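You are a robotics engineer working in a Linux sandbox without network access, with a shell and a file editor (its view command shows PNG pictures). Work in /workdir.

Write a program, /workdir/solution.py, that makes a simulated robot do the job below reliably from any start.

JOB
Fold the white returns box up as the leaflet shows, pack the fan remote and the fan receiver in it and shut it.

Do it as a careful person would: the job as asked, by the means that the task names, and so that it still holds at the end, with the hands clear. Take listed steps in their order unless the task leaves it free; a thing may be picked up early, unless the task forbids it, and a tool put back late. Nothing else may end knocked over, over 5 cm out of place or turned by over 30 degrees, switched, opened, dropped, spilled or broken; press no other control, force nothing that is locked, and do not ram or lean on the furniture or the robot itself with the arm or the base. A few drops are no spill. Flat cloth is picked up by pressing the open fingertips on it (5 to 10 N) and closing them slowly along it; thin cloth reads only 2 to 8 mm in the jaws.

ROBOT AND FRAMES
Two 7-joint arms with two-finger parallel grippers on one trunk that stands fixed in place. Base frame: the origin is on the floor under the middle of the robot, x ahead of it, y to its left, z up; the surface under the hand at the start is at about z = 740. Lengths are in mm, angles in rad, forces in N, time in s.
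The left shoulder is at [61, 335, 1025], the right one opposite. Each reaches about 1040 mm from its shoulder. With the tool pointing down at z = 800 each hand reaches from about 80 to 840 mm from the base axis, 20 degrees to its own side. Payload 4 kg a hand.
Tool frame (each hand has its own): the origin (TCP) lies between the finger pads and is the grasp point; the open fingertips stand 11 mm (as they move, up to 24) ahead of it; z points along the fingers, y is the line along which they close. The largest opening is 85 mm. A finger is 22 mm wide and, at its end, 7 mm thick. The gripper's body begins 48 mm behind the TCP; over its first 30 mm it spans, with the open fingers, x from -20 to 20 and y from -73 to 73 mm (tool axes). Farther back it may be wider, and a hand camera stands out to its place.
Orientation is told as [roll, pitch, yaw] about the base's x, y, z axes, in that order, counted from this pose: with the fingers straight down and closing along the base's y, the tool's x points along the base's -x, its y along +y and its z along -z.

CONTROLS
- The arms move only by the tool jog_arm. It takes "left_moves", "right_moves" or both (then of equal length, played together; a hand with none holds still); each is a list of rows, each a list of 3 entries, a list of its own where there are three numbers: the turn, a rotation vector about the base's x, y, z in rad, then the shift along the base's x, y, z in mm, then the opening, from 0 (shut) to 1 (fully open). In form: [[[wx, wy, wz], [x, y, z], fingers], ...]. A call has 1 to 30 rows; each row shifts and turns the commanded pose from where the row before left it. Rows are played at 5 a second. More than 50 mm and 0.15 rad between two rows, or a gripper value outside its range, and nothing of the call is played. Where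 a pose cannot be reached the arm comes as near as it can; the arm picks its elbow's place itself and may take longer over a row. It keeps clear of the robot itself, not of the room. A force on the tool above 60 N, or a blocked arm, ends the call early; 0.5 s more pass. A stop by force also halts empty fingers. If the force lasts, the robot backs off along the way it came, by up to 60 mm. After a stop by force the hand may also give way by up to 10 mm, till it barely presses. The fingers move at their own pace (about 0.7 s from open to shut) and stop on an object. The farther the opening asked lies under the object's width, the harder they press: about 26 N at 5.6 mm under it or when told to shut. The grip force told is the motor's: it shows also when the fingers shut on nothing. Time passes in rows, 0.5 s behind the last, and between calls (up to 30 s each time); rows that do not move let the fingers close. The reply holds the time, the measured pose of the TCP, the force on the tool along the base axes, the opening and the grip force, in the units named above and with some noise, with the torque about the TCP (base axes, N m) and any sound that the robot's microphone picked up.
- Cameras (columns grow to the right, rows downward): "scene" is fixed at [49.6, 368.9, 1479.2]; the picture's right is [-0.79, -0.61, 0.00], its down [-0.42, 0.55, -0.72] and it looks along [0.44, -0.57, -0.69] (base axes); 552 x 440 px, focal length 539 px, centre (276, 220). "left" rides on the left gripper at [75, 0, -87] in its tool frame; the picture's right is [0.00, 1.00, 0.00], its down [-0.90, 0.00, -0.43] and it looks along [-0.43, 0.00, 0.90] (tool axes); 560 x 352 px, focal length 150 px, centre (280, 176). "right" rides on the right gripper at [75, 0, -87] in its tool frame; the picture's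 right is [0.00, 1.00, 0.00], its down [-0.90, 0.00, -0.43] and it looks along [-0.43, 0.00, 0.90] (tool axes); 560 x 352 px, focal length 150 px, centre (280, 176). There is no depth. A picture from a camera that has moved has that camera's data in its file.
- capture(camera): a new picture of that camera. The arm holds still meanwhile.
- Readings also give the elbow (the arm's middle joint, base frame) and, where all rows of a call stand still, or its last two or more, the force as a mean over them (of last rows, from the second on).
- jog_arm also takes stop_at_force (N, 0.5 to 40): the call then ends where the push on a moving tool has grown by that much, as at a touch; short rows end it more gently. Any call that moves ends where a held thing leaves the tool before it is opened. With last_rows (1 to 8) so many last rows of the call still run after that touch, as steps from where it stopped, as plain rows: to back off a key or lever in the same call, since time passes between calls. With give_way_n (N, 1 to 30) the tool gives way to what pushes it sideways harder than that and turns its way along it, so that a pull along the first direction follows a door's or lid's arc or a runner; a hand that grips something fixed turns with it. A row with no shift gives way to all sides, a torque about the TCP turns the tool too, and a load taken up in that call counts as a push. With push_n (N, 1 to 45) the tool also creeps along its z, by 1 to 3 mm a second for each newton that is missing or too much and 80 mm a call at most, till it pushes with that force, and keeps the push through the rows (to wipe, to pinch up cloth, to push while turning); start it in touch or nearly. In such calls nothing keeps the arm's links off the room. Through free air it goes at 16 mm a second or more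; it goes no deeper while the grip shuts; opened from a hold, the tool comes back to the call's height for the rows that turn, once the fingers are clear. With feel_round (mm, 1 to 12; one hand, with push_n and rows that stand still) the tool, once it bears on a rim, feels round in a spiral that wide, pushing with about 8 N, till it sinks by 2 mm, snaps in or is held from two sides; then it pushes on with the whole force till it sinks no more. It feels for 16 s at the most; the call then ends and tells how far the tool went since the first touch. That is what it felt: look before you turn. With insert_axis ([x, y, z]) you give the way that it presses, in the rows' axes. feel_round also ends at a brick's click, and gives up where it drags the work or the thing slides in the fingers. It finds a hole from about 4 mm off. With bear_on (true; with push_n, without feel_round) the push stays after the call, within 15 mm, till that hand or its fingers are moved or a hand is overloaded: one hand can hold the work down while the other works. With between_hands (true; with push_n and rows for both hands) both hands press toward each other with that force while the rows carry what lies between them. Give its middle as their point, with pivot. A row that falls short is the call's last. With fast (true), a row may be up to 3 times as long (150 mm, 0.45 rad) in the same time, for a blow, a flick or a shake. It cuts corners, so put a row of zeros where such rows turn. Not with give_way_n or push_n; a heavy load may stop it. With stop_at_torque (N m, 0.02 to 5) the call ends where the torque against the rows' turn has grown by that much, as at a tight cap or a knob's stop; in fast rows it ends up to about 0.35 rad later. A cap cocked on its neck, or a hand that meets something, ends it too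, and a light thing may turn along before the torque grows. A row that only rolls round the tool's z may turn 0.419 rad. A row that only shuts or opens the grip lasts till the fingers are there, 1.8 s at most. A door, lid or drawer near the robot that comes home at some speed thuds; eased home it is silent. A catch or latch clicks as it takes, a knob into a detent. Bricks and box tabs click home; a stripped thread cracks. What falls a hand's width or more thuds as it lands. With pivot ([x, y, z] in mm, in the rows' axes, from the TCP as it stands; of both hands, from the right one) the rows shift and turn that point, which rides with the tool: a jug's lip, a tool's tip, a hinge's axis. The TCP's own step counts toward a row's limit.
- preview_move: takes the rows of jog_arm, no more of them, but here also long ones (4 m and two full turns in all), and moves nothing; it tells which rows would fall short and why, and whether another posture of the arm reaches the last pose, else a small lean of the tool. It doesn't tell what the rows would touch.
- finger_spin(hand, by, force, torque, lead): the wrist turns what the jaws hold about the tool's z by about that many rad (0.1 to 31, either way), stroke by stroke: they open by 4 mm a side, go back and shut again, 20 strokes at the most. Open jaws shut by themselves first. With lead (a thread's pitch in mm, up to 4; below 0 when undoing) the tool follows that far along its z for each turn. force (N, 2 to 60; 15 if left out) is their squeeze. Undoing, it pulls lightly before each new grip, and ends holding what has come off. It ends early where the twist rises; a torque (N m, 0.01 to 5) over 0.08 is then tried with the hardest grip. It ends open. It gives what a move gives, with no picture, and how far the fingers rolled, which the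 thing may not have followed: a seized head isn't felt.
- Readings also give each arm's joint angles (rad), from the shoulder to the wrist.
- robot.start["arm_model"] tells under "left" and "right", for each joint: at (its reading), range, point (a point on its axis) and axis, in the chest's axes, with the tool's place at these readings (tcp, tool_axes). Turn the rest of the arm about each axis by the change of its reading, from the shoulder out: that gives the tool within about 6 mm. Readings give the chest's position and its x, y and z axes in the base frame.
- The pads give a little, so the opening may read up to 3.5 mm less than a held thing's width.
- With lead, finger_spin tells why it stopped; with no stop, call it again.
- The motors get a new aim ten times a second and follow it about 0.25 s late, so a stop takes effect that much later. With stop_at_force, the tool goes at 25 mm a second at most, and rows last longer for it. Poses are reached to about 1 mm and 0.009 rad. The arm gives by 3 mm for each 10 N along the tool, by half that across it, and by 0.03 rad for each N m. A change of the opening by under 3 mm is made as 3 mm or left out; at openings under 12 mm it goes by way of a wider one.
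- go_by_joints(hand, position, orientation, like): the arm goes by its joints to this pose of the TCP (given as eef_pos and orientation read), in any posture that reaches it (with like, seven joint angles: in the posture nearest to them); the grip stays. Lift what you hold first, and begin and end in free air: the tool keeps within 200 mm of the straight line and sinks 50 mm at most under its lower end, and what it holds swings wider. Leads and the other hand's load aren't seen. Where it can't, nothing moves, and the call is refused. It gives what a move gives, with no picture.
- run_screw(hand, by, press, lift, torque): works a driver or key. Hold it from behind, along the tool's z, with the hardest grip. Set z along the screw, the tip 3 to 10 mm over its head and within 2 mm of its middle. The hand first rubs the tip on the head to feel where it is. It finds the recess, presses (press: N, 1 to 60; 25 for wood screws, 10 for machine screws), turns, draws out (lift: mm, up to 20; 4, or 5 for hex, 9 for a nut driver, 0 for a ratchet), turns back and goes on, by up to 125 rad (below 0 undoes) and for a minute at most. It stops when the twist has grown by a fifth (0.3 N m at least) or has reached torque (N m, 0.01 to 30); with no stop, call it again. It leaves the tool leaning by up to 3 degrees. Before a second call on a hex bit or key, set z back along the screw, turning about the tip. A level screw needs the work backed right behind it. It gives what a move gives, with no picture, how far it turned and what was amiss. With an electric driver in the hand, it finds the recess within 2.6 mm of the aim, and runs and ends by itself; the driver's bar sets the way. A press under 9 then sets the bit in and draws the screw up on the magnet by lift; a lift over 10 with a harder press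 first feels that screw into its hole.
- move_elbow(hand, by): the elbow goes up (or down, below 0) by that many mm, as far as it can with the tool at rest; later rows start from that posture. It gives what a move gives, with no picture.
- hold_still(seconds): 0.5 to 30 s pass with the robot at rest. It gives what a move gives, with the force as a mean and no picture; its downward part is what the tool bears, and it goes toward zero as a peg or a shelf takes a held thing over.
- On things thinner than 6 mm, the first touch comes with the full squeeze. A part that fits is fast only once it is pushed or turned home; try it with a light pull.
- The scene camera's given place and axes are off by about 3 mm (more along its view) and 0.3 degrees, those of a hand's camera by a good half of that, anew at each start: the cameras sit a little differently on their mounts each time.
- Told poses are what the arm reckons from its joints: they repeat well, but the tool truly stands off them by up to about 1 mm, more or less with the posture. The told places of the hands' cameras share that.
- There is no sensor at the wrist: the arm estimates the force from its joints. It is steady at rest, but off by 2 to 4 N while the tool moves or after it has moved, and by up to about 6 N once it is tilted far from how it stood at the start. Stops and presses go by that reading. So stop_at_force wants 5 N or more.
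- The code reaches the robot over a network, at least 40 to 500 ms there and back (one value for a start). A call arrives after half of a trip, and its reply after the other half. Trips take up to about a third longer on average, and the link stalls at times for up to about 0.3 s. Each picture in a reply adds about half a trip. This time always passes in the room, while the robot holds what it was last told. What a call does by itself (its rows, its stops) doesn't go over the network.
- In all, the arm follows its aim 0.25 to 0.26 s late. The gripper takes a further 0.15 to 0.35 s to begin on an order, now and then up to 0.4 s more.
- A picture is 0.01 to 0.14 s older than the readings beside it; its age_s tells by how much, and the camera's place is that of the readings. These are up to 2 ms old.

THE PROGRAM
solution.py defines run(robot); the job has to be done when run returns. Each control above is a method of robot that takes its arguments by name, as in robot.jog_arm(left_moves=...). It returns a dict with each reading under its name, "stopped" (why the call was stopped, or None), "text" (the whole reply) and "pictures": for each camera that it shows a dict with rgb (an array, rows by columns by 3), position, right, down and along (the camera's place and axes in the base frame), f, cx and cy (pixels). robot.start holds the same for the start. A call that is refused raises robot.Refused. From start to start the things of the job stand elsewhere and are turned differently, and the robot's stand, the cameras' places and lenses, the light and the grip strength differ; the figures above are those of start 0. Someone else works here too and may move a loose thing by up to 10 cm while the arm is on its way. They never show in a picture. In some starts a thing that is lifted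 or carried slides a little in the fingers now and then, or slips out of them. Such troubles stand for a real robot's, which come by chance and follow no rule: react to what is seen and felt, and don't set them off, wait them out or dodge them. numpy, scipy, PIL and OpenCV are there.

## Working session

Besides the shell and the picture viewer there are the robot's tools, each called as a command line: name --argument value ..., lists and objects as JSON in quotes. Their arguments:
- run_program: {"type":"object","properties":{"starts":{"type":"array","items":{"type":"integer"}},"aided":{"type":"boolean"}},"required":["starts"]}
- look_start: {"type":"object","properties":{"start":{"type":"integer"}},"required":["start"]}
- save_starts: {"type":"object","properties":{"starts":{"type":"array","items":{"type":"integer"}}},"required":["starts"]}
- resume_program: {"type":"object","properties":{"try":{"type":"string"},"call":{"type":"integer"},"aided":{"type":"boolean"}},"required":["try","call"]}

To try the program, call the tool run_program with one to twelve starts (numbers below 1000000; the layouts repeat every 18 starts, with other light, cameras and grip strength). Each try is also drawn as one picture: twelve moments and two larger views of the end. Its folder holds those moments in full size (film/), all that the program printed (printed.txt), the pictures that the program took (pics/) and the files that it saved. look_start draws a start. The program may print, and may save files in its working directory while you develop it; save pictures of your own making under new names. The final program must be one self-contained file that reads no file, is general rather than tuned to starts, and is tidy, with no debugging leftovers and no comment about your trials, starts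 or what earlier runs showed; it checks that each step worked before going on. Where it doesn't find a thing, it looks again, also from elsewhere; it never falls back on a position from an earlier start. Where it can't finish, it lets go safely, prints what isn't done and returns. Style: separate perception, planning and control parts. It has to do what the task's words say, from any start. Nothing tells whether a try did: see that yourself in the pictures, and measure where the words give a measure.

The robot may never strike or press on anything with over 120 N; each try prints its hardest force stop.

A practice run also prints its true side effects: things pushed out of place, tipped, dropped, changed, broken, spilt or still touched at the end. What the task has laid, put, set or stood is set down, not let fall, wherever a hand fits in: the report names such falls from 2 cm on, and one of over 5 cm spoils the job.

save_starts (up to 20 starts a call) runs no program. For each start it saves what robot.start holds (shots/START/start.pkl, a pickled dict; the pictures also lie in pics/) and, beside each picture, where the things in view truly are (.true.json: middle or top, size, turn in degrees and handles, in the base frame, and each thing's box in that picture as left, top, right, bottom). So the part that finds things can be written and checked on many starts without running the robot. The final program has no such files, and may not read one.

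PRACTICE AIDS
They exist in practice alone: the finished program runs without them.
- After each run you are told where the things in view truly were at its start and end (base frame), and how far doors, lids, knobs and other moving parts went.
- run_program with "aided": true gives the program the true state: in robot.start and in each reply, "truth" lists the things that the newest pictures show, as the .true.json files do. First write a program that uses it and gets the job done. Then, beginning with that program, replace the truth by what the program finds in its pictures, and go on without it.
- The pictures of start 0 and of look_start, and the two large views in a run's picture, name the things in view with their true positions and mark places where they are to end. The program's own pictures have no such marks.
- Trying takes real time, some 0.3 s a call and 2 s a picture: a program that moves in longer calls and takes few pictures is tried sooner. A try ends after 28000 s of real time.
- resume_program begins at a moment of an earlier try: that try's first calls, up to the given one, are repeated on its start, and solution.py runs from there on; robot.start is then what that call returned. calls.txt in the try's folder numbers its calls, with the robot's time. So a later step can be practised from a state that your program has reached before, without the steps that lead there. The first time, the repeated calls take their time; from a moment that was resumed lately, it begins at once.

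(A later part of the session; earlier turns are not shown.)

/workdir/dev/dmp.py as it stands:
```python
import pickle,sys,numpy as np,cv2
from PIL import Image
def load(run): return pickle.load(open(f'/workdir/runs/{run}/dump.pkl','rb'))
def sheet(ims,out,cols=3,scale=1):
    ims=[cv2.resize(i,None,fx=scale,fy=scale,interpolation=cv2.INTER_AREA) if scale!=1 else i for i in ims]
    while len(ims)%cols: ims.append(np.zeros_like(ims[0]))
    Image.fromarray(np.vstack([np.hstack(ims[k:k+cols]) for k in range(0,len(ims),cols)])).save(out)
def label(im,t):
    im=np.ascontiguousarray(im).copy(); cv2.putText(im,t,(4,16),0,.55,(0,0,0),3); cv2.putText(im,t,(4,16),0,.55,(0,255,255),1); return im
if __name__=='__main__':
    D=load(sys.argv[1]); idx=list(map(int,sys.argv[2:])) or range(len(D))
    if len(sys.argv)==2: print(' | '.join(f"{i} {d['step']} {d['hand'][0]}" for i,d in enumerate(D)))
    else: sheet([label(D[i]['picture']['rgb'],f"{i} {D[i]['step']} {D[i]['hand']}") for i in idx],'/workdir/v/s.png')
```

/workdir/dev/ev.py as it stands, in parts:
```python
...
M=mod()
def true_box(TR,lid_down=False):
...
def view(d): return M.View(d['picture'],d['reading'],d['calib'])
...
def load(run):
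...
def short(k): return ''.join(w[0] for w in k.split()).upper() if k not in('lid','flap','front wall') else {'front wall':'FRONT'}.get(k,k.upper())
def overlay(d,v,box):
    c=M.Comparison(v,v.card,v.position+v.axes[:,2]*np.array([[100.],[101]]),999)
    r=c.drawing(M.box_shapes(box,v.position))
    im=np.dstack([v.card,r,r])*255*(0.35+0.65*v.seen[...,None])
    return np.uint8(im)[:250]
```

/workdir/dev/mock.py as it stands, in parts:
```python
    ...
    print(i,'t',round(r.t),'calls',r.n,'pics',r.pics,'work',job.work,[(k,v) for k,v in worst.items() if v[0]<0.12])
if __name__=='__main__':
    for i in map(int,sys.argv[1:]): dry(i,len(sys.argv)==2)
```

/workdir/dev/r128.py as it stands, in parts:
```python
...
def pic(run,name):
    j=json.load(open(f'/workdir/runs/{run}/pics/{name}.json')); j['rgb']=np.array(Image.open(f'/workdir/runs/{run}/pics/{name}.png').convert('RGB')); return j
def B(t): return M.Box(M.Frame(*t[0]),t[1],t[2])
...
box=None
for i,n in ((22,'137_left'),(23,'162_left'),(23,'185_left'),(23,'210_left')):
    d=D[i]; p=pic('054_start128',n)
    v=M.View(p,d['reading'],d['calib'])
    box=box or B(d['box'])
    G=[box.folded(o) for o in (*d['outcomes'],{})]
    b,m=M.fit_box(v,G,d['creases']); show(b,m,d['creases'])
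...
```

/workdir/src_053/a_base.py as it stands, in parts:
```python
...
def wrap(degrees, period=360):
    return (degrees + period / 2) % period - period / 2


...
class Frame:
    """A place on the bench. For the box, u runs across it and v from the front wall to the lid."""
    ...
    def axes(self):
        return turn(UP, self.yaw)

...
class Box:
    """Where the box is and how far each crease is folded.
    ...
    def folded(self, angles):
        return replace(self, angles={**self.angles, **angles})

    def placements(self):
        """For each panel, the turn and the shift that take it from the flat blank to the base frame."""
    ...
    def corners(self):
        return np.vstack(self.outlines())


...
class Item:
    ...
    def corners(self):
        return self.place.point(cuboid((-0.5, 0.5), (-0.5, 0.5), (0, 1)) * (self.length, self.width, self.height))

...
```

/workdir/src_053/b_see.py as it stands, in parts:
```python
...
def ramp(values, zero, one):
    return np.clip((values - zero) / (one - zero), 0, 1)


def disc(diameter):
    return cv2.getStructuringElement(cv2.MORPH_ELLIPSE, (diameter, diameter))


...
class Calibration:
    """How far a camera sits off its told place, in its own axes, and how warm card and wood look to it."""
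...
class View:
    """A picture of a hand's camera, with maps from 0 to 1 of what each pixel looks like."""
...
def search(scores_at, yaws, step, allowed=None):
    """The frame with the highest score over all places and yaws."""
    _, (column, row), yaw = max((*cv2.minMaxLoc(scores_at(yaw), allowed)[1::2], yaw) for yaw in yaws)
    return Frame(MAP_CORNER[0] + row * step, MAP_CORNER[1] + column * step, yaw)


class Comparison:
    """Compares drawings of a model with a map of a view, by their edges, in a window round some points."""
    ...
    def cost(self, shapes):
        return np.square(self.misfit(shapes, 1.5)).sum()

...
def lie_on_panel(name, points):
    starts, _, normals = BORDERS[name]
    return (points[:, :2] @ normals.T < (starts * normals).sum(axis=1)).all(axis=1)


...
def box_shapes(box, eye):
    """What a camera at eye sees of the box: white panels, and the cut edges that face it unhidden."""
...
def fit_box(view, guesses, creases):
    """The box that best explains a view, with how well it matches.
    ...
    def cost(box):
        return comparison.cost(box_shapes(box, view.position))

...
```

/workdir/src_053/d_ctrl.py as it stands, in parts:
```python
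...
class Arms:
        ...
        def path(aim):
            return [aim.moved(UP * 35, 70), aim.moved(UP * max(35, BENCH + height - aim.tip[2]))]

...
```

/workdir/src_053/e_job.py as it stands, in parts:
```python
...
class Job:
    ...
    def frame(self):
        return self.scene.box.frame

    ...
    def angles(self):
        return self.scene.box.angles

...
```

```bash
cd /workdir && cat > dev/st.py <<'E'
import glob,re,collections,sys
S=collections.defaultdict(list)
for f in sorted(glob.glob('/workdir/runs/0*/log.txt')):
    r=f.split('/')[-2]
    if r<sys.argv[1]: continue
    step='none'
    for i,l in enumerate(open(f).read().split('\n')):
        if l.startswith('STEP'): step=l.split()[1]
        m=re.search(r'\[(\d+)\] box .* m([\d.]+)',l)
        if m: S[(step,'=' in l.split('|')[0])].append((float(m[2]),r))
for k,v in S.items():
    v.sort(); print(k,len(v),'med %.2f'%v[len(v)//2][0],' '.join(f'{a}@{b[9:]}' for a,b in v[:6]))
E
python3 dev/st.py 043; grep -h -A1 "box .*FRONT=.*WT=\|box .*LID=" runs/04[23]*/log.txt runs/053*/log.txt | grep box | cut -c1-150 | sort -k6,6 | head -80
```

```text
('survey', False) 24 med 0.88 0.71@34 0.73@19 0.83@125 0.84@30 0.85@28 0.85@111
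('lay_ready', False) 79 med 0.83 0.03@125 0.09@108 0.11@18 0.64@34 0.68@19 0.69@19
('side', False) 46 med 0.84 0.65@19 0.68@19 0.78@34 0.78@34 0.78@110 0.79@113
('side', True) 46 med 0.87 0.67@19 0.77@19 0.78@34 0.79@34 0.82@30 0.83@30
('ear', True) 92 med 0.79 0.58@19 0.58@19 0.62@19 0.66@114 0.7@114 0.71@33
('ear', False) 46 med 0.80 0.63@19 0.65@19 0.75@116 0.75@116 0.75@128 0.77@20
('upright', True) 46 med 0.76 0.58@19 0.63@19 0.65@114 0.66@114 0.69@128 0.69@128
('front_wall', True) 24 med 0.72 0.57@114 0.61@19 0.63@128 0.65@119 0.67@33 0.67@110
('inner_wall', True) 24 med 0.64 0.53@19 0.53@128 0.55@19 0.56@110 0.56@119 0.61@22
('back_wall', False) 46 med 0.79 0.68@19 0.7@34 0.73@19 0.73@110 0.73@113 0.75@30
('back_wall', True) 23 med 0.74 0.67@19 0.68@110 0.69@113 0.71@22 0.71@112 0.71@118
('wing', False) 46 med 0.73 0.67@34 0.68@18 0.68@19 0.68@19 0.69@33 0.69@111
('wing', True) 46 med 0.74 0.68@19 0.69@19 0.69@111 0.69@128 0.7@18 0.7@119
('flap', True) 23 med 0.73 0.67@128 0.68@19 0.71@18 0.71@22 0.71@119 0.72@28
('pack', True) 52 med 0.77 0.61@31 0.68@19 0.72@19 0.72@19 0.72@19 0.73@19
('pack', False) 54 med 0.83 0.44@31 0.44@31 0.69@19 0.7@19 0.73@19 0.74@19
('shut', True) 30 med 0.61 0.51@128 0.52@22 0.52@30 0.52@30 0.54@22 0.54@34
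('none', True) 1 med 0.70 0.7@19
   [41] box 435.0 7.9 183.7 m0.52 BW=90 LID=97 FLAP=88 | err -1.8 -1.8 -0.0 LID+4 (7.2s)
   [41] box 435.0 7.9 183.7 m0.52 BW=90 LID=97 FLAP=88 | err -1.8 -1.8 0.0 LID+4 (5.2s)
   [43] box 402.9 8.5 182.3 m0.52 BW=90 LID=85 FLAP=88 | err -3.0 -2.7 0.1 LID-8 (5.6s)
   [25] box 483.3 16.5 180.2 m0.53 FRONT=91 WT=62 IW=94 FS=90 NS=89 | err 0.7 1.0 -0.2 WT-23 (3.3s)
   [42] box 476.2 15.0 181.6 m0.54 BW=92 LID=99 FLAP=88 | err -3.5 -1.0 -0.3 BW+5 LID+6 (4.8s)
   [42] box 476.4 14.8 181.7 m0.54 BW=92 LID=101 FLAP=70 | err -3.3 -1.3 -0.2 BW+5 LID+8 FLAP-17 (6.2s)
   [43] box 403.0 8.6 182.3 m0.54 BW=89 LID=90 FLAP=88 | err -2.8 -2.6 0.0  (5.4s)
   [25] box 483.2 16.5 180.2 m0.55 FRONT=91 WT=66 IW=94 FS=90 NS=89 | err 0.6 0.9 -0.2 WT-19 (5.0s)
   [43] box 421.0 14.2 182.2 m0.55 BW=91 LID=93 FLAP=88 | err -2.8 -1.1 -0.1 BW+3 NBE+3 (5.5s)
   [23] box 467.2 14.5 181.8 m0.56 FRONT=92 WT=62 IW=94 FS=90 NS=90 (4.5s)
   [25] box 483.4 3.8 181.1 m0.56 FRONT=91 WT=79 IW=94 FS=90 NS=90 (3.8s)
   [31] box 480.3 15.3 181.0 m0.56 FRONT=92 WT=87 IW=94 FS=90 NS=89 | err 0.9 1.0 -0.1  (4.1s)
   [43] box 481.9 4.6 179.7 m0.57 BW=91 LID=85 FLAP=88 | err -0.7 -3.6 -0.1 LID-6 (5.5s)
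   [44] box 483.2 7.8 182.5 m0.58 BW=90 LID=86 FLAP=153 | err -2.1 -0.7 0.3 LID-6 FLAP+66 (5.6s)
   [43] box 428.3 9.0 181.1 m0.60 BW=89 LID=99 FLAP=88 (6.2s)
   [43] box 478.3 14.2 180.4 m0.60 BW=90 LID=90 FLAP=88 | err -2.7 -0.8 -0.3  (5.7s)
   [45] box 400.6 6.9 182.9 m0.60 BW=91 LID=93 FLAP=88 (6.1s)
   [25] box 409.7 13.5 181.0 m0.61 FRONT=91 WT=73 IW=94 FS=91 NS=88 | err 1.9 -0.6 -0.3 WT-10 (3.7s)
   [25] box 426.8 16.1 181.2 m0.61 FRONT=92 WT=88 IW=94 FS=90 NS=90 | err 0.9 1.1 -0.2 WT+4 (3.3s)
   [43] box 468.5 11.0 184.9 m0.61 BW=90 LID=88 FLAP=157 (5.4s)
   [43] box 483.2 7.9 181.1 m0.61 BW=89 LID=87 FLAP=137 (6.9s)
   [41] box 463.9 8.0 182.9 m0.62 BW=91 LID=90 FLAP=127 (5.5s)
   [43] box 480.6 -3.8 181.3 m0.62 BW=92 LID=102 FLAP=66 (5.7s)
   [43] box 481.7 6.8 180.3 m0.62 BW=91 LID=96 FLAP=88 (6.2s)
   [23] box 465.9 0.8 182.5 m0.63 FRONT=90 WT=72 IW=94 FS=90 NS=90 | err 2.2 0.5 0.1 WT-12 (4.1s)
   [25] box 455.2 7.7 181.2 m0.63 FRONT=92 WT=60 IW=94 FS=91 NS=89 | err 2.9 1.2 0.0 WT-25 (3.7s)
   [27] box 405.8 13.0 181.7 m0.63 FRONT=91 WT=52 IW=94 FS=91 NS=89 (4.2s)
   [35] box 479.6 12.3 181.1 m0.63 FRONT=92 WT=63 IW=94 FS=91 NS=89 | err 1.8 0.7 -0.2 WT-21 (3.9s)
   [41] box 463.4 3.3 180.1 m0.63 BW=92 LID=83 FLAP=141 (4.8s)
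   [23] box 444.1 15.0 181.0 m0.64 FRONT=90 WT=60 IW=94 FS=90 NS=90 (4.8s)
   [24] box 481.3 17.2 180.8 m0.64 FRONT=92 WT=72 IW=94 FS=91 NS=90 | err 0.8 2.3 -0.2 WT-12 (3.9s)
   [25] box 434.5 12.2 181.0 m0.64 FRONT=92 WT=54 IW=94 FS=91 NS=88 (4.2s)
   [23] box 438.8 11.3 182.5 m0.65 FRONT=90 WT=72 IW=94 FS=90 NS=89 | err 1.6 0.6 -0.3 WT-12 (3.6s)
   [25] box 485.9 13.0 179.3 m0.65 FRONT=92 WT=67 IW=94 FS=91 NS=89 (4.4s)
   [25] box 486.8 11.2 178.8 m0.65 FRONT=91 WT=64 IW=94 FS=91 NS=89 | err 3.2 -0.7 -0.1 WT-22 (3.5s)
   [44] box 461.4 -3.3 183.8 m0.65 BW=91 LID=96 FLAP=88 | err -0.4 -1.5 0.0 BW+3 LID+4 (5.5s)
   [47] box 448.2 9.0 181.3 m0.65 BW=89 LID=90 FLAP=88 | err -2.7 -2.2 -0.2  (5.4s)
   [68] box 475.9 9.4 182.6 m0.65 BW=89 LID=90 FLAP=136 | err -1.5 -1.4 -0.0 FLAP+48 (6.5s)
   [24] box 483.8 11.7 180.0 m0.66 FRONT=90 WT=46 IW=94 FS=90 NS=88 (4.2s)
   [25] box 474.3 12.8 182.6 m0.66 FRONT=91 WT=82 IW=94 FS=91 NS=88 (3.8s)
   [26] box 487.0 12.3 181.0 m0.66 FRONT=93 WT=60 IW=87 FS=91 NS=88 | err 1.9 1.9 0.1 FRONT+3 WT-24 IW-7 (3.5s)
   [23] box 484.7 14.4 179.7 m0.67 FRONT=90 WT=60 IW=94 FS=90 NS=89 (3.9s)
   [25] box 487.6 13.5 179.6 m0.67 FRONT=91 WT=46 IW=94 FS=91 NS=88 (3.9s)
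   [43] box 479.4 8.2 180.5 m0.67 BW=90 LID=91 FLAP=147 (5.5s)
   [25] box 451.9 12.4 180.6 m0.69 FRONT=90 WT=62 IW=94 FS=90 NS=88 | err 0.8 -0.9 -0.2 WT-22 (3.2s)
   [25] box 483.1 11.5 180.4 m0.69 FRONT=90 WT=49 IW=94 FS=90 NS=88 (3.9s)
   [41] box 437.6 10.4 182.4 m0.70 BW=91 LID=88 FLAP=88 (5.5s)
   [41] box 480.6 10.6 180.8 m0.71 BW=89 LID=89 FLAP=174 (5.1s)
   [23] box 469.6 8.2 179.3 m0.72 FRONT=91 WT=37 IW=94 FS=91 NS=88 (4.3s)
   [43] box 478.6 6.6 181.4 m0.72 BW=89 LID=97 FLAP=88 (5.8s)
```

```bash
cd /workdir/dev && cat > px.py <<'E'
from ev import *
import glob
runs=[f.split('/')[-2] for f in sorted(glob.glob('/workdir/runs/04[23]*/dump.pkl'))]+['055_start128']
out={}
for r in runs:
    try: D=load(r)
    except Exception as e: print(r,e); continue
    rec=[]
    for i,d in enumerate(D):
        s=d['step'].split()[0]
        if s not in('inner_wall','shut','front_wall','upright','flap') or not d['truth']: continue
        tb=true_box(d['truth'],d['box'][2])
        if tb is None: continue
        v=view(d); rgb=np.float32(d['picture']['rgb']); H,W=rgb.shape[:2]
        yy,xx=np.mgrid[:H,:W]; rays=np.dstack([(xx-v.centre[0])/v.focal,(yy-v.centre[1])/v.focal,np.ones((H,W))])@v.axes.T
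        depth=np.full((H,W),1e9); nz=np.zeros((H,W)); lab=np.zeros((H,W),int); outer=np.zeros((H,W),bool)
        for k,(name,(m,sh)) in enumerate(tb.placements().items()):
            o=(v.position-sh)@m; ry=rays.reshape(-1,3)@m; t=(1.5-o[2])/(ry[:,2]+1e-9)
            hit=((t>0)&M.lie_on_panel(name,o+t[:,None]*ry)).reshape(H,W); t=t.reshape(H,W); hit&=t<depth
            depth[hit]=t[hit]; lab[hit]=k+1; nz[hit]=m[2,2]*np.sign(o[2]-1.5); outer[hit]=o[2]<1.5
        same=cv2.erode(np.uint8(lab),M.disc(5))==cv2.dilate(np.uint8(lab),M.disc(5))
        seen=cv2.erode(v.seen,M.disc(7))>0
        sil=np.uint8(lab>0); t=(740-v.position[2])/rays[...,2]; P=v.position+rays*t[...,None]
        near=(cv2.dilate(sil,M.disc(31))>0)&~(cv2.dilate(sil,M.disc(7))>0)&(P[...,0]>345)&(P[...,0]<600)
        cls=np.zeros((H,W),int); cls[near&seen]=1; cls[(lab>0)&same&seen]=2; cls[(lab>0)&same&seen&(nz<0.4)]=3; cls[(lab>0)&same&seen&(nz<0.4)&outer]=4
        rec.append(dict(i=i,step=s,hand=d['hand'],rgb=np.uint8(rgb),cls=np.uint8(cls),warm=np.float16(v.warmth),br=np.float16(v.brightness)))
    out[r]=rec
    for c,n in((1,'wood'),(3,'inner'),(4,'outer')):
        w=np.concatenate([x['warm'][x['cls']==c] for x in rec]).astype(float); b=np.concatenate([x['br'][x['cls']==c] for x in rec]).astype(float)
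        if len(w): print(r[4:] if c==1 else '',n,np.percentile(w,[2,10,50,90]).round(2),np.percentile(b,[10,50,90]).round(2),end=' ')
    print()
pickle.dump(out,open('/tmp/px.pkl','wb'))
E
python3 px.py
```

```text
Traceback (most recent call last):
  File "/workdir/dev/px.py", line 29, in <module>
    w=np.concatenate([x['warm'][x['cls']==c] for x in rec]).astype(float); b=np.concatenate([x['br'][x['cls']==c] for x in rec]).astype(float)
      ~~~~~~~~~~~~~~^^^^^^^^^^^^^^^^^^^^^^^^^^^^^^^^^^^^^^^
ValueError: need at least one array to concatenate
```

```bash
cd /workdir/dev && sed -i 's/^    out\[r\]=rec/    if not rec: continue\n    out[r]=rec/' px.py && python3 px.py
```

```text
start11 wood [0.68 0.78 0.98 1.22] [0.63 0.88 1.17]  inner [-0.05 -0.03  0.12  0.28] [0.44 0.71 1.08]  outer [-0.04  0.01  0.26  0.41] [0.5  0.96 1.04] 
start7 wood [0.71 0.79 0.97 1.22] [0.61 0.85 1.15]  inner [-0.05 -0.03  0.1   0.22] [0.5  0.73 1.08]  outer [-0.05  0.01  0.27  0.43] [0.42 0.88 1.03] 
start18 wood [0.72 0.78 0.98 1.25] [0.55 0.85 1.16]  inner [-0.05 -0.03  0.12  0.28] [0.42 0.66 0.99]  outer [-0.03  0.02  0.34  0.47] [0.35 0.83 0.98] 
start19 wood [0.69 0.76 0.92 1.1 ] [0.68 0.92 1.18]  inner [-0.06 -0.04  0.09  0.22] [0.52 0.76 1.06]  outer [-0.1  -0.05  0.29  0.45] [0.64 0.89 1.04] 
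start20 wood [0.7  0.8  1.03 1.36] [0.49 0.78 1.14]  inner [-0.05 -0.04  0.12  0.3 ] [0.45 0.69 1.03]  outer [-0.09 -0.03  0.34  0.49] [0.43 0.81 1.04] 
start22 wood [0.44 0.83 1.04 1.27] [0.59 0.78 1.04]  inner [-0.05 -0.04  0.07  0.22] [0.43 0.72 1.15]  outer [-0.06  0.    0.24  0.42] [0.54 0.94 1.06] 
start27 wood [0.66 0.79 0.99 1.21] [0.57 0.8  1.1 ]  inner [-0.05 -0.04  0.07  0.23] [0.47 0.74 1.11]  outer [-0.06 -0.01  0.27  0.39] [0.57 0.88 1.09] 
start28 wood [0.73 0.78 0.94 1.21] [0.55 0.9  1.22]  inner [-0.03 -0.02  0.1   0.22] [0.44 0.71 0.97]  outer [-0.04  0.    0.3   0.51] [0.53 0.87 1.02] 
start30 wood [0.58 0.81 1.1  1.37] [0.53 0.73 1.05]  inner [-0.05 -0.03  0.08  0.22] [0.41 0.69 1.09]  outer [-0.08 -0.03  0.3   0.47] [0.36 0.83 1.01] 
start31 wood [0.27 0.81 1.08 1.37] [0.56 0.8  1.12]  inner [-0.04 -0.03  0.12  0.26] [0.46 0.71 1.07]  outer [-0.07 -0.02  0.29  0.43] [0.41 0.97 1.05] 
start33 wood [0.37 0.83 1.03 1.29] [0.57 0.74 1.04]  inner [-0.04 -0.02  0.1   0.23] [0.42 0.68 1.09]  outer [-0.08 -0.02  0.25  0.42] [0.57 0.92 1.04] 
start34 wood [0.73 0.78 0.99 1.31] [0.57 0.85 1.14]  inner [-0.03 -0.02  0.11  0.28] [0.43 0.68 1.09]  outer [-0.06  0.    0.3   0.47] [0.45 0.87 1.02] 
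start128 wood [0.66 0.78 1.04 1.37] [0.55 0.82 1.18]  inner [-0.02  0.    0.17  0.39] [0.42 0.69 0.95]  outer [-0.02  0.04  0.35  0.66] [0.52 0.85 1.01] 
```

```bash
cd /workdir/dev && cat > px2.py <<'E'
import pickle,numpy as np,cv2
from dmp import sheet,label
O=pickle.load(open('/tmp/px.pkl','rb')); ims=[]
for r,rec in list(O.items())[1:]:
    H=[]
    for c in(1,3,4):
        w=np.concatenate([x['warm'][x['cls']==c] for x in rec]).astype(float); b=np.concatenate([x['br'][x['cls']==c] for x in rec]).astype(float)
        h=np.histogram2d(b,w,[75,100],[(0,1.5),(-.3,1.7)])[0][::-1]; H.append(np.clip(np.log1p(h)/np.log1p(h.max())*1.3,0,1))
    im=cv2.resize(np.uint8(255*np.dstack(H)),None,fx=4,fy=4,interpolation=cv2.INTER_NEAREST)
    for w in(0,.22,.72,1): im[:,int((w+.3)*200)]=110
    for b in(.5,1): im[int((1.5-b)*200)]=110
    ims.append(label(im,r))
sheet(ims,'/workdir/v/s.png',4)
E
python3 px2.py
```

```text
(no output)
```

View /workdir/v/s.png

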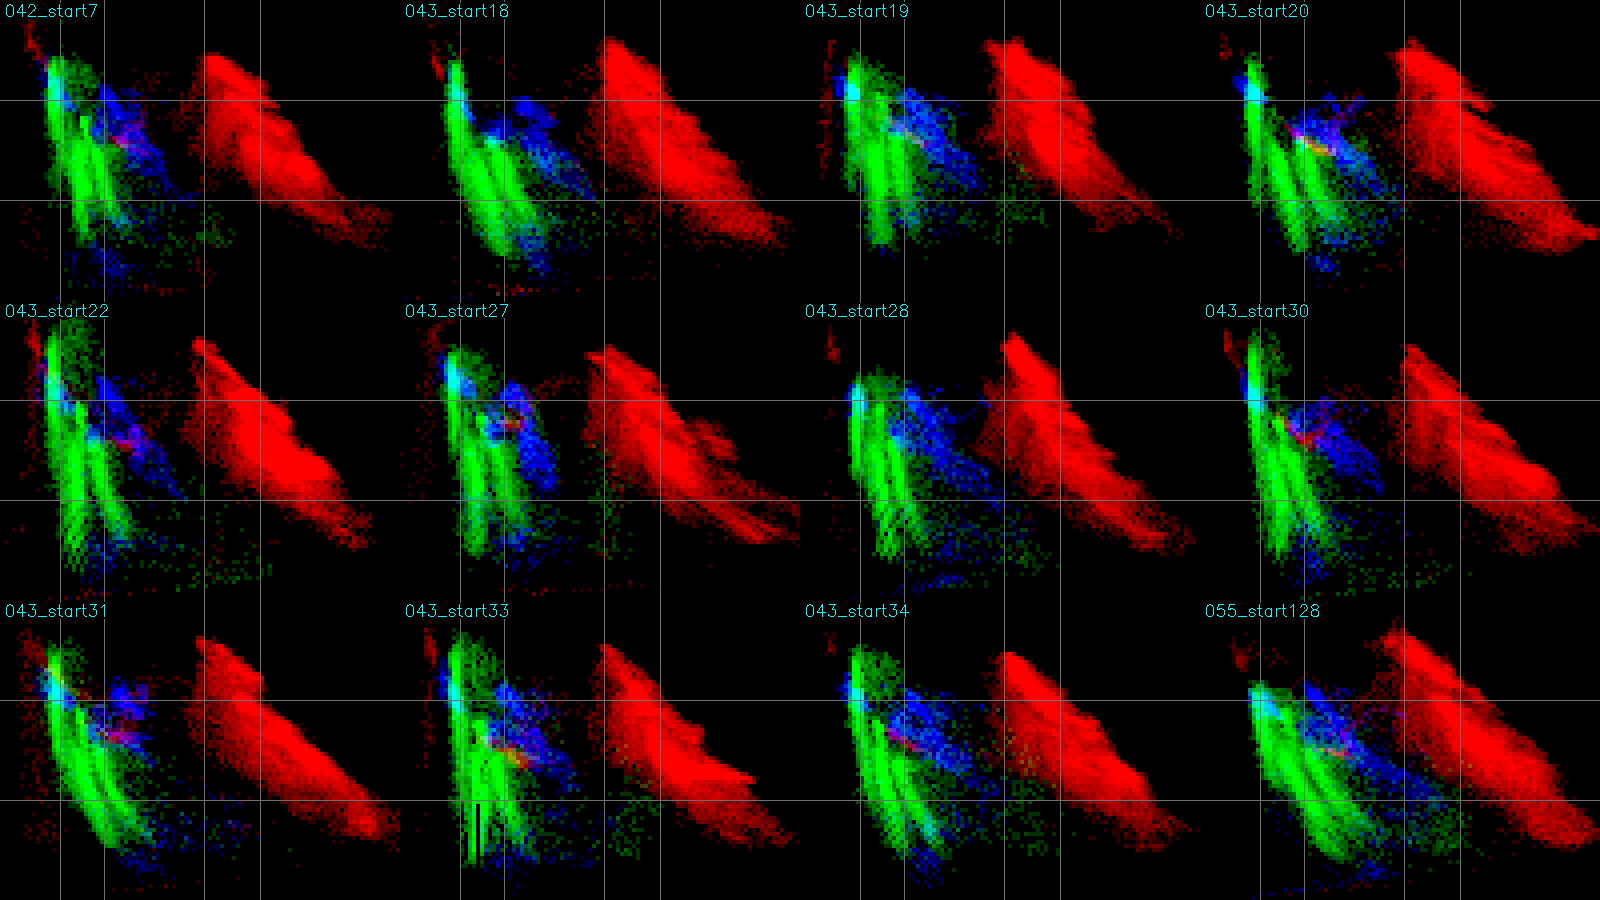

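```bash
cd /workdir/dev && cat > bx.py <<'E'
# offline box-look benchmark: python3 bx.py variant [steps]
from ev import *
import glob,json,os,collections
from multiprocessing import Pool
from PIL import Image
cv2.setNumThreads(1)
def B(t): return M.Box(M.Frame(*t[0]),t[1],t[2])
def pic(run,name):
    j=json.load(open(f'/workdir/runs/{run}/pics/{name}.json')); j['rgb']=np.array(Image.open(f'/workdir/runs/{run}/pics/{name}.png').convert('RGB')); return j
def cases():
    if os.path.exists('/tmp/cases.pkl'): return pickle.load(open('/tmp/cases.pkl','rb'))
    C=[]
    for r in [f.split('/')[-2] for f in sorted(glob.glob('/workdir/runs/04[23]*/dump.pkl')+glob.glob('/workdir/runs/05[35]*/dump.pkl'))]:
        D=load(r)
        for i,d in enumerate(D):
            if not d.get('guesses') or d['step'].startswith('survey'): continue
            tb=true_box(d['truth'],d['box'][2]) if d['truth'] else None
            c=dict(run=r,i=i,step=d['step'].split()[0],picture=d['picture'],reading=d['reading'],calib=tuple(vars(d['calib']).values()),box=d['box'],outcomes=d['outcomes'],truth=tb and ((tb.frame.x,tb.frame.y,tb.frame.yaw),tb.angles,tb.lid_down),found=d['found'])
            C.append(c)
            if r=='055_start128' and i==23: C.append(dict(c,run='054_start128',picture=pic('054_start128','162_left')))
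    pickle.dump(C,open('/tmp/cases.pkl','wb')); return C
def card(v,rgb,k,zero,one,b0=.95,b1=.45):
    light=rgb.mean(axis=2); thin=1-light/(cv2.morphologyEx(light,cv2.MORPH_CLOSE,M.disc(7))+1)
    return M.ramp(v.warmth-k*M.ramp(v.brightness,b0,b1),zero,one)*M.ramp(thin,.5,.12)*M.ramp(v.brightness,.2,.35)
def mkview(c,par):
    v=M.View(c['picture'],c['reading'],M.Calibration(*c['calib']))
    if par: v.card=card(v,np.float32(c['picture']['rgb']),*par)
    return v
def one(a):
    c,par=a; v=mkview(c,par); box=B(c['box']); G=[box.folded(o) for o in (*c['outcomes'],{})]; cr=list(c['outcomes'][0]) if c['outcomes'] else []
    b,m=M.fit_box(v,G,cr); t=c['truth'] and B(c['truth'])
    return dict(run=c['run'],i=c['i'],step=c['step'],m=m,cr=cr,ang={k:b.angles[k] for k in cr},rise=b.lid_rise,e=t and (b.frame.x-t.frame.x,b.frame.y-t.frame.y,M.wrap(b.frame.yaw-t.frame.yaw)),ea=t and {k:b.angles[k]-t.angles[k] for k in cr})
def report(R):
    for s in dict.fromkeys(r['step'] for r in R):
        X=[r for r in R if r['step']==s]; m=np.array([r['m'] for r in X]); T=[r for r in X if r['e']]; e=np.array([r['e'] for r in T])
        A=collections.defaultdict(list)
        for r in T:
            for k,x in r['ea'].items(): A[short(k)[1:] if k.split()[0] in('far','near') else short(k)].append(x)
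        print(f'{s:11s} n{len(X)} m {m.min():.2f}/{np.median(m):.2f} e mean',e.mean(0).round(1),'max',np.abs(e).max(0).round(1),' '.join(f'{k}{np.min(x):+.0f}..{np.max(x):+.0f}' for k,x in A.items()),*([f"rise {min(r['rise'] for r in X):.0f}..{max(r['rise'] for r in X):.0f} flap>={min(r['ang']['flap'] for r in X):.0f}"] if s=='shut' else []))
if __name__=='__main__':
    steps=sys.argv[1].split(','); C=[c for c in cases() if steps==['all'] or (c['step'] in steps and c['outcomes'])]
    for a in sys.argv[2:]:
        par=eval(a); print('==',par,flush=True)
        with Pool(2) as p: R=p.map(one,[(c,par) for c in C],1)
        report(R); pickle.dump(R,open(f'/tmp/R_{sys.argv[1]}_{a}.pkl','wb')); sys.stdout.flush()
E
OMP_NUM_THREADS=1 OPENBLAS_NUM_THREADS=1 timeout 570 python3 bx.py inner_wall,shut None "(.3,.72,.22)" "(.3,.68,.32)" "(.45,.72,.22)"
```

```text
== None
inner_wall  n26 m 0.43/0.65 e mean [ 1.4  0.3 -0.2] max [3.2 6.5 0.8] FRONT-3..+3 WT-29..+4 IW-7..+2 S-1..+4
shut        n23 m 0.51/0.63 e mean [-2.1 -2.2 -0.1] max [3.5 7.4 0.3] BW+1..+10 LID-6..+6 FLAP-1..+66 rise -14..5 flap>=66
== (0.3, 0.72, 0.22)
inner_wall  n26 m 0.62/0.72 e mean [ 1.5  0.8 -0.1] max [3.2 2.3 0.5] FRONT+0..+2 WT-64..-10 IW-2..+2 S-2..+2
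shut        n23 m 0.63/0.69 e mean [-2.1 -0.5 -0.1] max [3.6 2.5 0.4] BW-0..+3 LID-10..+7 FLAP-1..+60 rise -8..6 flap>=88
== (0.3, 0.68, 0.32)
inner_wall  n26 m 0.67/0.77 e mean [ 1.4  0.7 -0.1] max [3.  2.5 0.6] FRONT-0..+3 WT-90..-9 IW-30..+2 S-3..+2
shut        n23 m 0.65/0.73 e mean [-2.1 -0.4 -0.1] max [3.4 2.4 0.3] BW-1..+3 LID-6..+6 FLAP-1..+112 rise -8..5 flap>=88
== (0.45, 0.72, 0.22)
inner_wall  n26 m 0.66/0.72 e mean [ 1.6  1.1 -0.1] max [2.9 2.9 0.6] FRONT+0..+3 WT-85..-32 IW-2..+2 S-3..+2
shut        n23 m 0.60/0.68 e mean [-2.2  0.  -0. ] max [3.5 2.  0.3] BW-0..+2 LID-6..+6 FLAP+0..+57 rise -7..5 flap>=88
```

```bash
cd /workdir/dev && OMP_NUM_THREADS=1 OPENBLAS_NUM_THREADS=1 timeout 570 python3 bx.py inner_wall,shut "(.3,.62,.32)" "(.3,.65,.38)" "(.25,.65,.3)" "(.35,.62,.3)"
```

```text
== (0.3, 0.62, 0.32)
inner_wall  n26 m 0.66/0.79 e mean [ 1.4  0.5 -0.1] max [3.3 2.3 0.5] FRONT+0..+2 WT-55..+3 IW-2..+2 S-2..+2
shut        n23 m 0.68/0.75 e mean [-1.9 -0.6 -0.1] max [3.4 2.4 0.3] BW-0..+3 LID-9..+6 FLAP+0..+87 rise -7..6 flap>=88
== (0.3, 0.65, 0.38)
inner_wall  n26 m 0.71/0.79 e mean [ 1.5  0.8 -0.1] max [3.4 2.5 0.6] FRONT+0..+2 WT-73..-27 IW-2..+2 S-3..+2
shut        n23 m 0.65/0.75 e mean [-2.  -0.2 -0.1] max [3.4 2.3 0.4] BW-1..+3 LID-2..+8 FLAP-1..+59 rise -10..5 flap>=88
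== (0.25, 0.65, 0.3)
inner_wall  n26 m 0.63/0.77 e mean [ 1.5  0.4 -0.1] max [2.9 2.  0.6] FRONT+0..+2 WT-55..+6 IW-2..+3 S-2..+2
shut        n23 m 0.67/0.73 e mean [-2.  -1.  -0.1] max [3.3 2.8 0.4] BW+0..+4 LID-7..+6 FLAP-16..+60 rise -10..4 flap>=72
== (0.35, 0.62, 0.3)
inner_wall  n26 m 0.68/0.79 e mean [ 1.6  0.6 -0.1] max [3.3 2.4 0.5] FRONT+0..+3 WT-61..+5 IW-2..+2 S-3..+2
shut        n23 m 0.66/0.75 e mean [-2.  -0.4 -0.1] max [3.4 2.4 0.3] BW-0..+3 LID-4..+5 FLAP-10..+87 rise -7..4 flap>=78
```

```bash
cd /workdir/dev && OMP_NUM_THREADS=1 OPENBLAS_NUM_THREADS=1 python3 bx.py all None "(.3,.65,.32)" > /tmp/all.txt 2>&1; cat /tmp/all.txt
```

```text
Still running in the background as job /tmp/bash_jobs.1000/7d3a5f9b8368 (pid 9902).
```

```bash
cat /tmp/all.txt
```

```text
== None
lay_ready   n80 m 0.03/0.84 e mean [-1.  -0.8  0.3] max [28.7  3.9  6.8] 
side        n100 m 0.73/0.85 e mean [ 0.1 -1.   0.1] max [1.5 2.8 0.4] S-1..+1
ear         n150 m 0.63/0.80 e mean [0.5 0.2 0.1] max [2.7 2.4 0.4] BE-0..+2 S-1..+2 FE-1..+0
upright     n50 m 0.64/0.75 e mean [0.7 0.4 0.2] max [2.4 1.8 0.4] S-0..+3
front_wall  n26 m 0.57/0.71 e mean [ 0.6  1.5 -0. ] max [2.5 3.9 0.5] FRONT+1..+9 IW-5..+12
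inner_wall  n26 m 0.43/0.65 e mean [ 1.4  0.3 -0.2] max [3.2 6.5 0.8] FRONT-3..+3 WT-29..+4 IW-7..+2 S-1..+4
back_wall   n75 m 0.68/0.78 e mean [ 0.4 -1.3 -0. ] max [1.7 3.4 0.4] BW+0..+3 FLAP-2..+4
wing        n100 m 0.69/0.76 e mean [-0.2 -1.7  0.1] max [2.7 3.5 0.4] W-2..+2
flap        n25 m 0.67/0.76 e mean [-0.5 -0.5  0.1] max [2.5 2.8 0.4] FLAP-2..+1
pack        n89 m 0.43/0.83 e mean [ 0.4  0.3 -0.1] max [1.7 1.5 0.5] BW+0..+4
shut        n23 m 0.51/0.63 e mean [-2.1 -2.2 -0.1] max [3.5 7.4 0.3] BW+1..+10 LID-6..+6 FLAP-1..+66 rise -14..5 flap>=66
== (0.3, 0.65, 0.32)
lay_ready   n80 m 0.03/0.83 e mean [-0.9 -0.8  0.3] max [26.6  4.3  6.2] 
side        n100 m 0.73/0.86 e mean [ 0.2 -1.   0.1] max [1.8 2.7 0.4] S-2..+0
ear         n150 m 0.60/0.80 e mean [0.6 0.1 0.1] max [2.7 2.4 0.4] BE-11..+2 S-12..+1 FE-1..+0
upright     n50 m 0.61/0.72 e mean [0.7 0.3 0.2] max [2.4 1.6 0.5] S-1..+0
front_wall  n26 m 0.56/0.67 e mean [0.7 1.  0. ] max [2.5 3.1 0.5] FRONT+1..+7 IW-14..+12
inner_wall  n26 m 0.67/0.78 e mean [ 1.5  0.6 -0.1] max [2.9 2.4 0.5] FRONT+0..+2 WT-52..-9 IW-2..+2 S-3..+2
back_wall   n75 m 0.69/0.77 e mean [ 0.5 -1.3 -0. ] max [1.8 3.6 0.4] BW+0..+3 FLAP-2..+4
wing        n100 m 0.67/0.76 e mean [ 0.  -2.1  0.1] max [1.9 4.1 0.4] W-3..-0
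flap        n25 m 0.70/0.75 e mean [-0.1 -0.8  0. ] max [1.8 3.2 0.3] FLAP-3..+1
pack        n89 m 0.40/0.83 e mean [ 0.5  0.5 -0.1] max [1.9 1.6 0.4] BW+0..+2
shut        n23 m 0.66/0.74 e mean [-2.  -0.6 -0.1] max [3.4 2.5 0.4] BW-0..+3 LID-5..+6 FLAP-1..+87 rise -9..4 flap>=88
```

```bash
cd /workdir/dev && python3 - <<'E'
s=open('bx.py').read()
s=s.replace("def card(v,rgb,k,zero,one,b0=.95,b1=.45):","def card(v,rgb,k,zero,one,closed=0,b0=.95,b1=.45):")
s=s.replace("M.ramp(v.brightness,b0,b1)","M.ramp(v.brightness/(1-thin*closed+1e-3),b0,b1)")
open('bx.py','w').write(s)
import pickle
for f in('/tmp/R_all_None.pkl','/tmp/R_all_(.3,.65,.32).pkl'):
    R=pickle.load(open(f,'rb'))
    for r in R:
        if r['step'] in('ear','front_wall') and r['ea'] and max(map(abs,r['ea'].values()))>7: print(r['run'],r['i'],round(r['m'],2),{k:round(x) for k,x in r['ea'].items()})
    print([ (r['run'],r['i'],{k:round(x) for k,x in r['ang'].items()}) for r in R if r['step']=='ear' and r['ang'] and list(r['ang'].values())[0]<82])
E
OMP_NUM_THREADS=1 OPENBLAS_NUM_THREADS=1 timeout 570 python3 bx.py ear,upright,front_wall,inner_wall,shut "(.3,.65,.32,1)" "(.3,.68,.26,1)"
```

```text
043_start18 24 0.71 {'front wall': 4, 'inner wall': 12}
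043_start20 22 0.68 {'front wall': 9, 'inner wall': 7}
043_start30 22 0.77 {'front wall': 6, 'inner wall': 10}
[]
043_start18 24 0.72 {'front wall': 4, 'inner wall': 12}
043_start19 17 0.67 {'near back ear': -11, 'near side': -12}
043_start19 24 0.61 {'front wall': 2, 'inner wall': -14}
043_start20 22 0.56 {'front wall': 7, 'inner wall': 10}
043_start30 22 0.7 {'front wall': 5, 'inner wall': 12}
[('043_start19', 17, {'near back ear': 78, 'near side': 55}), ('053_start110', 15, {'near back ear': 72, 'near side': 69})]
== (0.3, 0.65, 0.32, 1)
ear         n100 m 0.63/0.80 e mean [ 0.6 -0.2  0.1] max [2.7 2.3 0.4] BE-0..+2 S-1..+1 FE-1..+0
upright     n50 m 0.63/0.74 e mean [0.7 0.3 0.2] max [2.3 1.6 0.5] S-1..+1
front_wall  n26 m 0.61/0.72 e mean [ 0.6  1.  -0. ] max [2.4 3.  0.5] FRONT+1..+7 IW-5..+12
inner_wall  n26 m 0.65/0.78 e mean [ 1.4  0.3 -0.1] max [2.8 2.4 0.6] FRONT+0..+2 WT-48..+5 IW-2..+2 S-2..+2
shut        n23 m 0.67/0.74 e mean [-2. -1. -0.] max [3.4 3.  0.4] BW+0..+4 LID-7..+6 FLAP-1..+51 rise -7..4 flap>=88
== (0.3, 0.68, 0.26, 1)
ear         n100 m 0.64/0.80 e mean [ 0.6 -0.2  0.1] max [2.8 2.3 0.5] BE-11..+2 S-12..+1 FE-1..+0
upright     n50 m 0.63/0.74 e mean [0.7 0.3 0.2] max [2.3 1.6 0.5] S-1..+1
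front_wall  n26 m 0.59/0.70 e mean [ 0.6  1.1 -0. ] max [2.4 3.2 0.5] FRONT+1..+7 IW-6..+13
inner_wall  n26 m 0.62/0.75 e mean [ 1.5  0.4 -0.1] max [3.4 2.1 0.6] FRONT+0..+2 WT-42..+2 IW-2..+2 S-2..+2
shut        n23 m 0.65/0.71 e mean [-2.  -1.1 -0. ] max [3.4 3.  0.3] BW+0..+4 LID-7..+7 FLAP-1..+53 rise -9..4 flap>=71
```

```bash
cd /workdir/dev && cat > r2.py <<'E'
from bx import *
C=cases(); ims=[]
for run,i,par in(('043_start19',17,(.3,.68,.26,1)),('053_start110',15,(.3,.65,.32))):
    c=[c for c in C if c['run']==run and c['i']==i][0]; v=mkview(c,par); box=B(c['box']); G=[box.folded(o) for o in (*c['outcomes'],{})]; cr=list(c['outcomes'][0])
    b,m=M.fit_box(v,G,cr); f=B(c['found']); b2,m2=M.fit_box(v,[f],cr)
    comp=M.Comparison(v,v.card,np.vstack([g.corners() for g in G]),45)
    for x,mm in((b,m),(b2,m2),(G[0],0)): print(x.frame,{k:round(x.angles[k]) for k in cr},round(mm,2),comp.cost(M.box_shapes(x,v.position)))
    ims+=[c['picture']['rgb'][:250,80:430],overlay(c,v,b)[:,80:430],overlay(c,v,b2)[:,80:430]]
sheet(ims,'/workdir/v/s.png',3,1.5)
E
python3 r2.py
```

```text
Frame(x=np.float64(481.32948707182777), y=np.float64(10.262613535704054), yaw=np.float64(179.56846224933457)) {'near back ear': 78, 'near side': 54} 0.69 149.13919
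Frame(x=np.float64(481.3825650252908), y=np.float64(10.12275883197731), yaw=np.float64(179.5576021557435)) {'near back ear': 77, 'near side': 55} 0.7 148.75871
Frame(x=np.float64(481.0468293188435), y=np.float64(10.236342308051647), yaw=np.float64(179.63525819269006)) {'near back ear': 89, 'near side': 68} 0 153.9011
Frame(x=np.float64(465.3890052306007), y=np.float64(8.486120175574001), yaw=np.float64(180.87179206815927)) {'near back ear': 90, 'near side': 69} 0.74 57.083977
Frame(x=np.float64(465.4189234242198), y=np.float64(8.583349500192949), yaw=np.float64(180.86015129980737)) {'near back ear': 72, 'near side': 69} 0.75 57.015907
Frame(x=np.float64(465.2322964472898), y=np.float64(8.57177799256403), yaw=np.float64(180.94980432268613)) {'near back ear': 89, 'near side': 68} 0 59.922825
```

View /workdir/v/s.png

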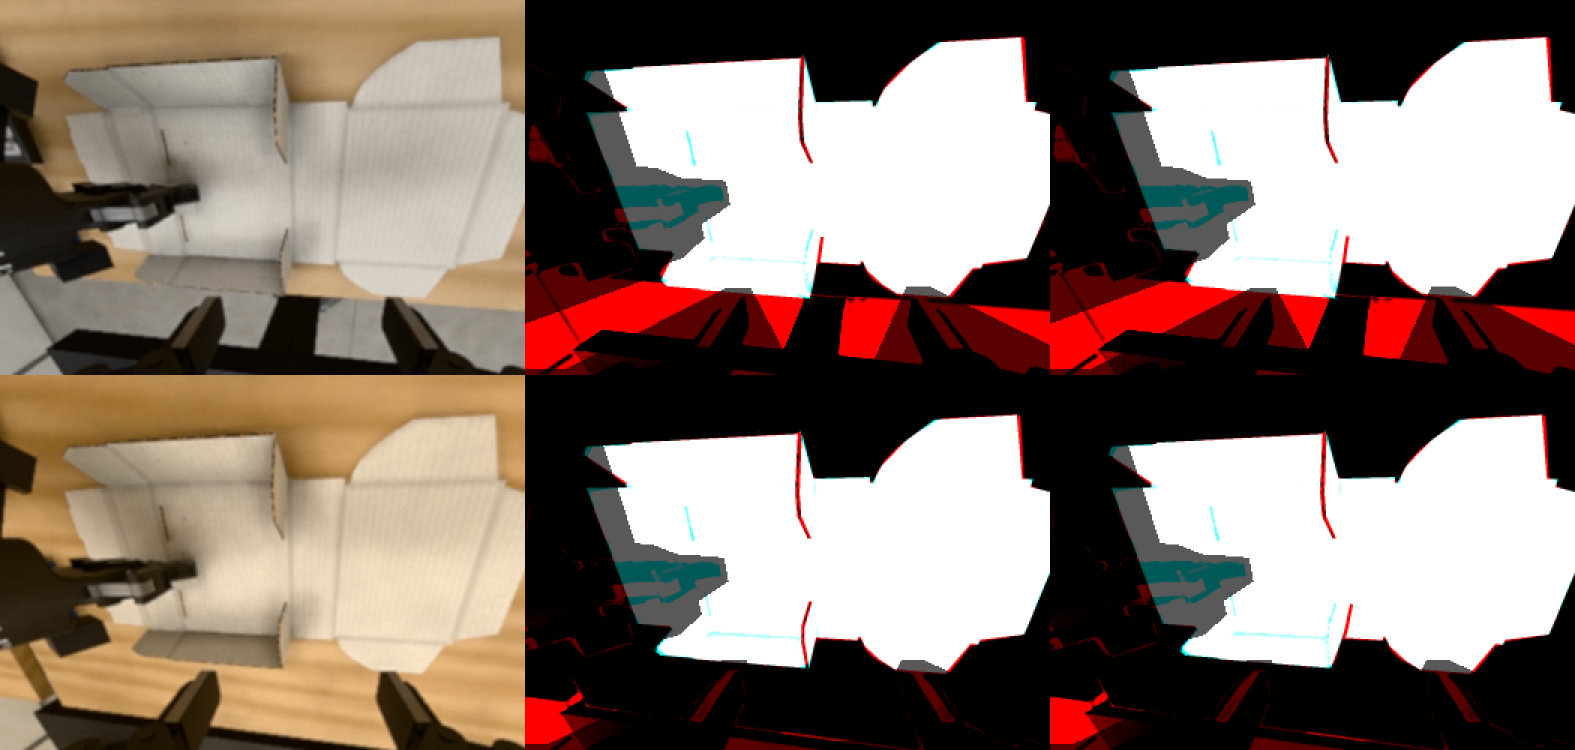

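```bash
cd /workdir/dev && python3 - <<'E'
s=open('bx.py').read()
s=s.replace("def card(v,rgb,k,zero,one,closed=0,b0=.95,b1=.45):","def card(v,rgb,k,zero,one,closed=0,w0=9,w1=8,t0=.5,t1=.12,b0=.95,b1=.45):")
s=s.replace("*M.ramp(thin,.5,.12)","*M.ramp(thin,t0,t1)*M.ramp(cv2.morphologyEx(v.warmth,cv2.MORPH_TOPHAT,M.disc(7)),w0,w1)")
open('bx.py','w').write(s)
E
cat > r3.py <<'E'
from bx import *
C=[c for c in cases() if c['step']=='ear' and c['outcomes']]
def marg(a):
    c,par=a; v=mkview(c,par); f=B(c['found']); n=list(c['outcomes'][0])[0]
    comp=M.Comparison(v,v.card,f.corners(),45); cost=lambda a: comp.cost(M.box_shapes(f.folded({n:a}),v.position))
    return n,min(cost(a) for a in range(0,79,6))-min(cost(a) for a in (86,88,90,92))
for a in sys.argv[1:]:
    with Pool(2) as p: R=p.map(marg,[(c,eval(a)) for c in C],1)
    print(f'{a:36s}',' '.join(f'{short(n)} '+str(np.percentile([m for k,m in R if k==n],[0,20,50]).round(1)) for n in dict(R)),flush=True)
E
OMP_NUM_THREADS=1 OPENBLAS_NUM_THREADS=1 python3 r3.py None "(.3,.65,.32,1)" "(.3,.65,.32,1,.4,.1)" "(.3,.65,.32,1,.3,.08)" "(.3,.65,.32,1,9,8,.35,.1)" "(.3,.65,.32,1,.4,.1,.35,.1)" "(.3,.65,.32,0,.4,.1)" "(.3,.65,.32,0,.3,.08)"  "(.3,.65,.32,0,.25,.1)"
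```

```text
None                                 FBE [ 9.2 14.1 17. ] NBE [3.  5.7 8.2] FFE [ 9.9 16.4 18.7] NFE [3.8 8.1 8.8]
(.3,.65,.32,1)                       FBE [ 4.5 12.7 16.7] NBE [0.2 2.7 5.8] FFE [ 8.2 15.2 19.4] NFE [1.5 6.  7.3]
(.3,.65,.32,1,.4,.1)                 FBE [15.  21.2 23.6] NBE [3.3 7.2 9.5] FFE [14.  20.9 23.4] NFE [ 5.8  9.6 10.5]
(.3,.65,.32,1,.3,.08)                FBE [19.9 24.4 26.2] NBE [ 5.5  9.5 11. ] FFE [17.9 23.7 25.9] NFE [ 8.5 11.  12.3]
(.3,.65,.32,1,9,8,.35,.1)            FBE [10.7 18.1 20.5] NBE [2.6 5.9 8. ] FFE [15.5 19.6 21.4] NFE [3.8 7.8 8.9]
(.3,.65,.32,1,.4,.1,.35,.1)          FBE [19.2 22.4 25.6] NBE [ 5.5  9.6 10.6] FFE [19.6 22.8 24.7] NFE [ 7.5 10.7 11.5]
(.3,.65,.32,0,.4,.1)                 FBE [13.9 20.6 23.5] NBE [3.  6.8 9.2] FFE [12.5 19.5 23.3] NFE [ 5.3  9.  10.2]
(.3,.65,.32,0,.3,.08)                FBE [18.9 24.4 25.9] NBE [ 5.3  9.2 10.9] FFE [17.2 22.9 25.8] NFE [ 8.2 10.7 12.2]
(.3,.65,.32,0,.25,.1)                FBE [20.8 25.3 27.2] NBE [ 6.   9.7 11.3] FFE [18.4 23.7 26.6] NFE [ 9.2 11.1 12.7]
```

```bash
cd /workdir/dev && export OMP_NUM_THREADS=1 OPENBLAS_NUM_THREADS=1; python3 r3.py "(.3,.65,.32,0,.3,.08,9,8)" "(.3,.65,.32,0,.25,.08,9,8)"; timeout 540 python3 bx.py ear,upright,front_wall,inner_wall,shut "(.3,.65,.32,0,.3,.08)" "(.3,.65,.32,0,.3,.08,9,8)"
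```

```text
(.3,.65,.32,0,.3,.08,9,8)            FBE [14.3 19.6 23. ] NBE [2.9 7.  9.3] FFE [10.5 18.  23.4] NFE [6.1 8.6 9.7]
(.3,.65,.32,0,.25,.08,9,8)           FBE [17.8 22.4 25.1] NBE [ 4.7  8.6 10.6] FFE [13.8 20.6 25.2] NFE [ 8.2 10.  11.3]
== (0.3, 0.65, 0.32, 0, 0.3, 0.08)
ear         n100 m 0.71/0.86 e mean [ 0.6 -0.1  0.1] max [2.8 2.3 0.4] BE-1..+2 S-2..+2 FE-1..+0
upright     n50 m 0.73/0.83 e mean [0.8 0.6 0.2] max [2.4 1.8 0.5] S-2..+1
front_wall  n26 m 0.65/0.82 e mean [ 0.7  1.4 -0. ] max [2.5 3.7 0.5] FRONT+2..+7 IW-8..+12
inner_wall  n26 m 0.70/0.84 e mean [ 1.9  0.9 -0.1] max [3.  2.6 0.6] FRONT+0..+3 WT-71..-25 IW-2..+2 S-3..+2
shut        n23 m 0.66/0.74 e mean [-2.  -0.5 -0.1] max [3.4 2.5 0.3] BW-0..+3 LID-5..+5 FLAP+0..+80 rise -9..4 flap>=88
== (0.3, 0.65, 0.32, 0, 0.3, 0.08, 9, 8)
ear         n100 m 0.67/0.84 e mean [ 0.7 -0.1  0.1] max [2.9 2.3 0.5] BE-0..+2 S-3..+1 FE-2..-0
upright     n50 m 0.70/0.82 e mean [0.8 0.6 0.2] max [2.5 1.9 0.5] S-2..+0
front_wall  n26 m 0.63/0.82 e mean [0.8 1.3 0. ] max [2.7 3.5 0.6] FRONT+1..+9 IW-7..+12
inner_wall  n26 m 0.72/0.86 e mean [ 1.7  0.9 -0.1] max [3.2 2.6 0.4] FRONT+0..+4 WT-64..-13 IW-2..+2 S-2..+2
shut        n23 m 0.71/0.84 e mean [-1.2 -0.2 -0.1] max [2.2 2.  0.4] BW-1..+3 LID-5..+5 FLAP-14..+68 rise -6..3 flap>=75
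```

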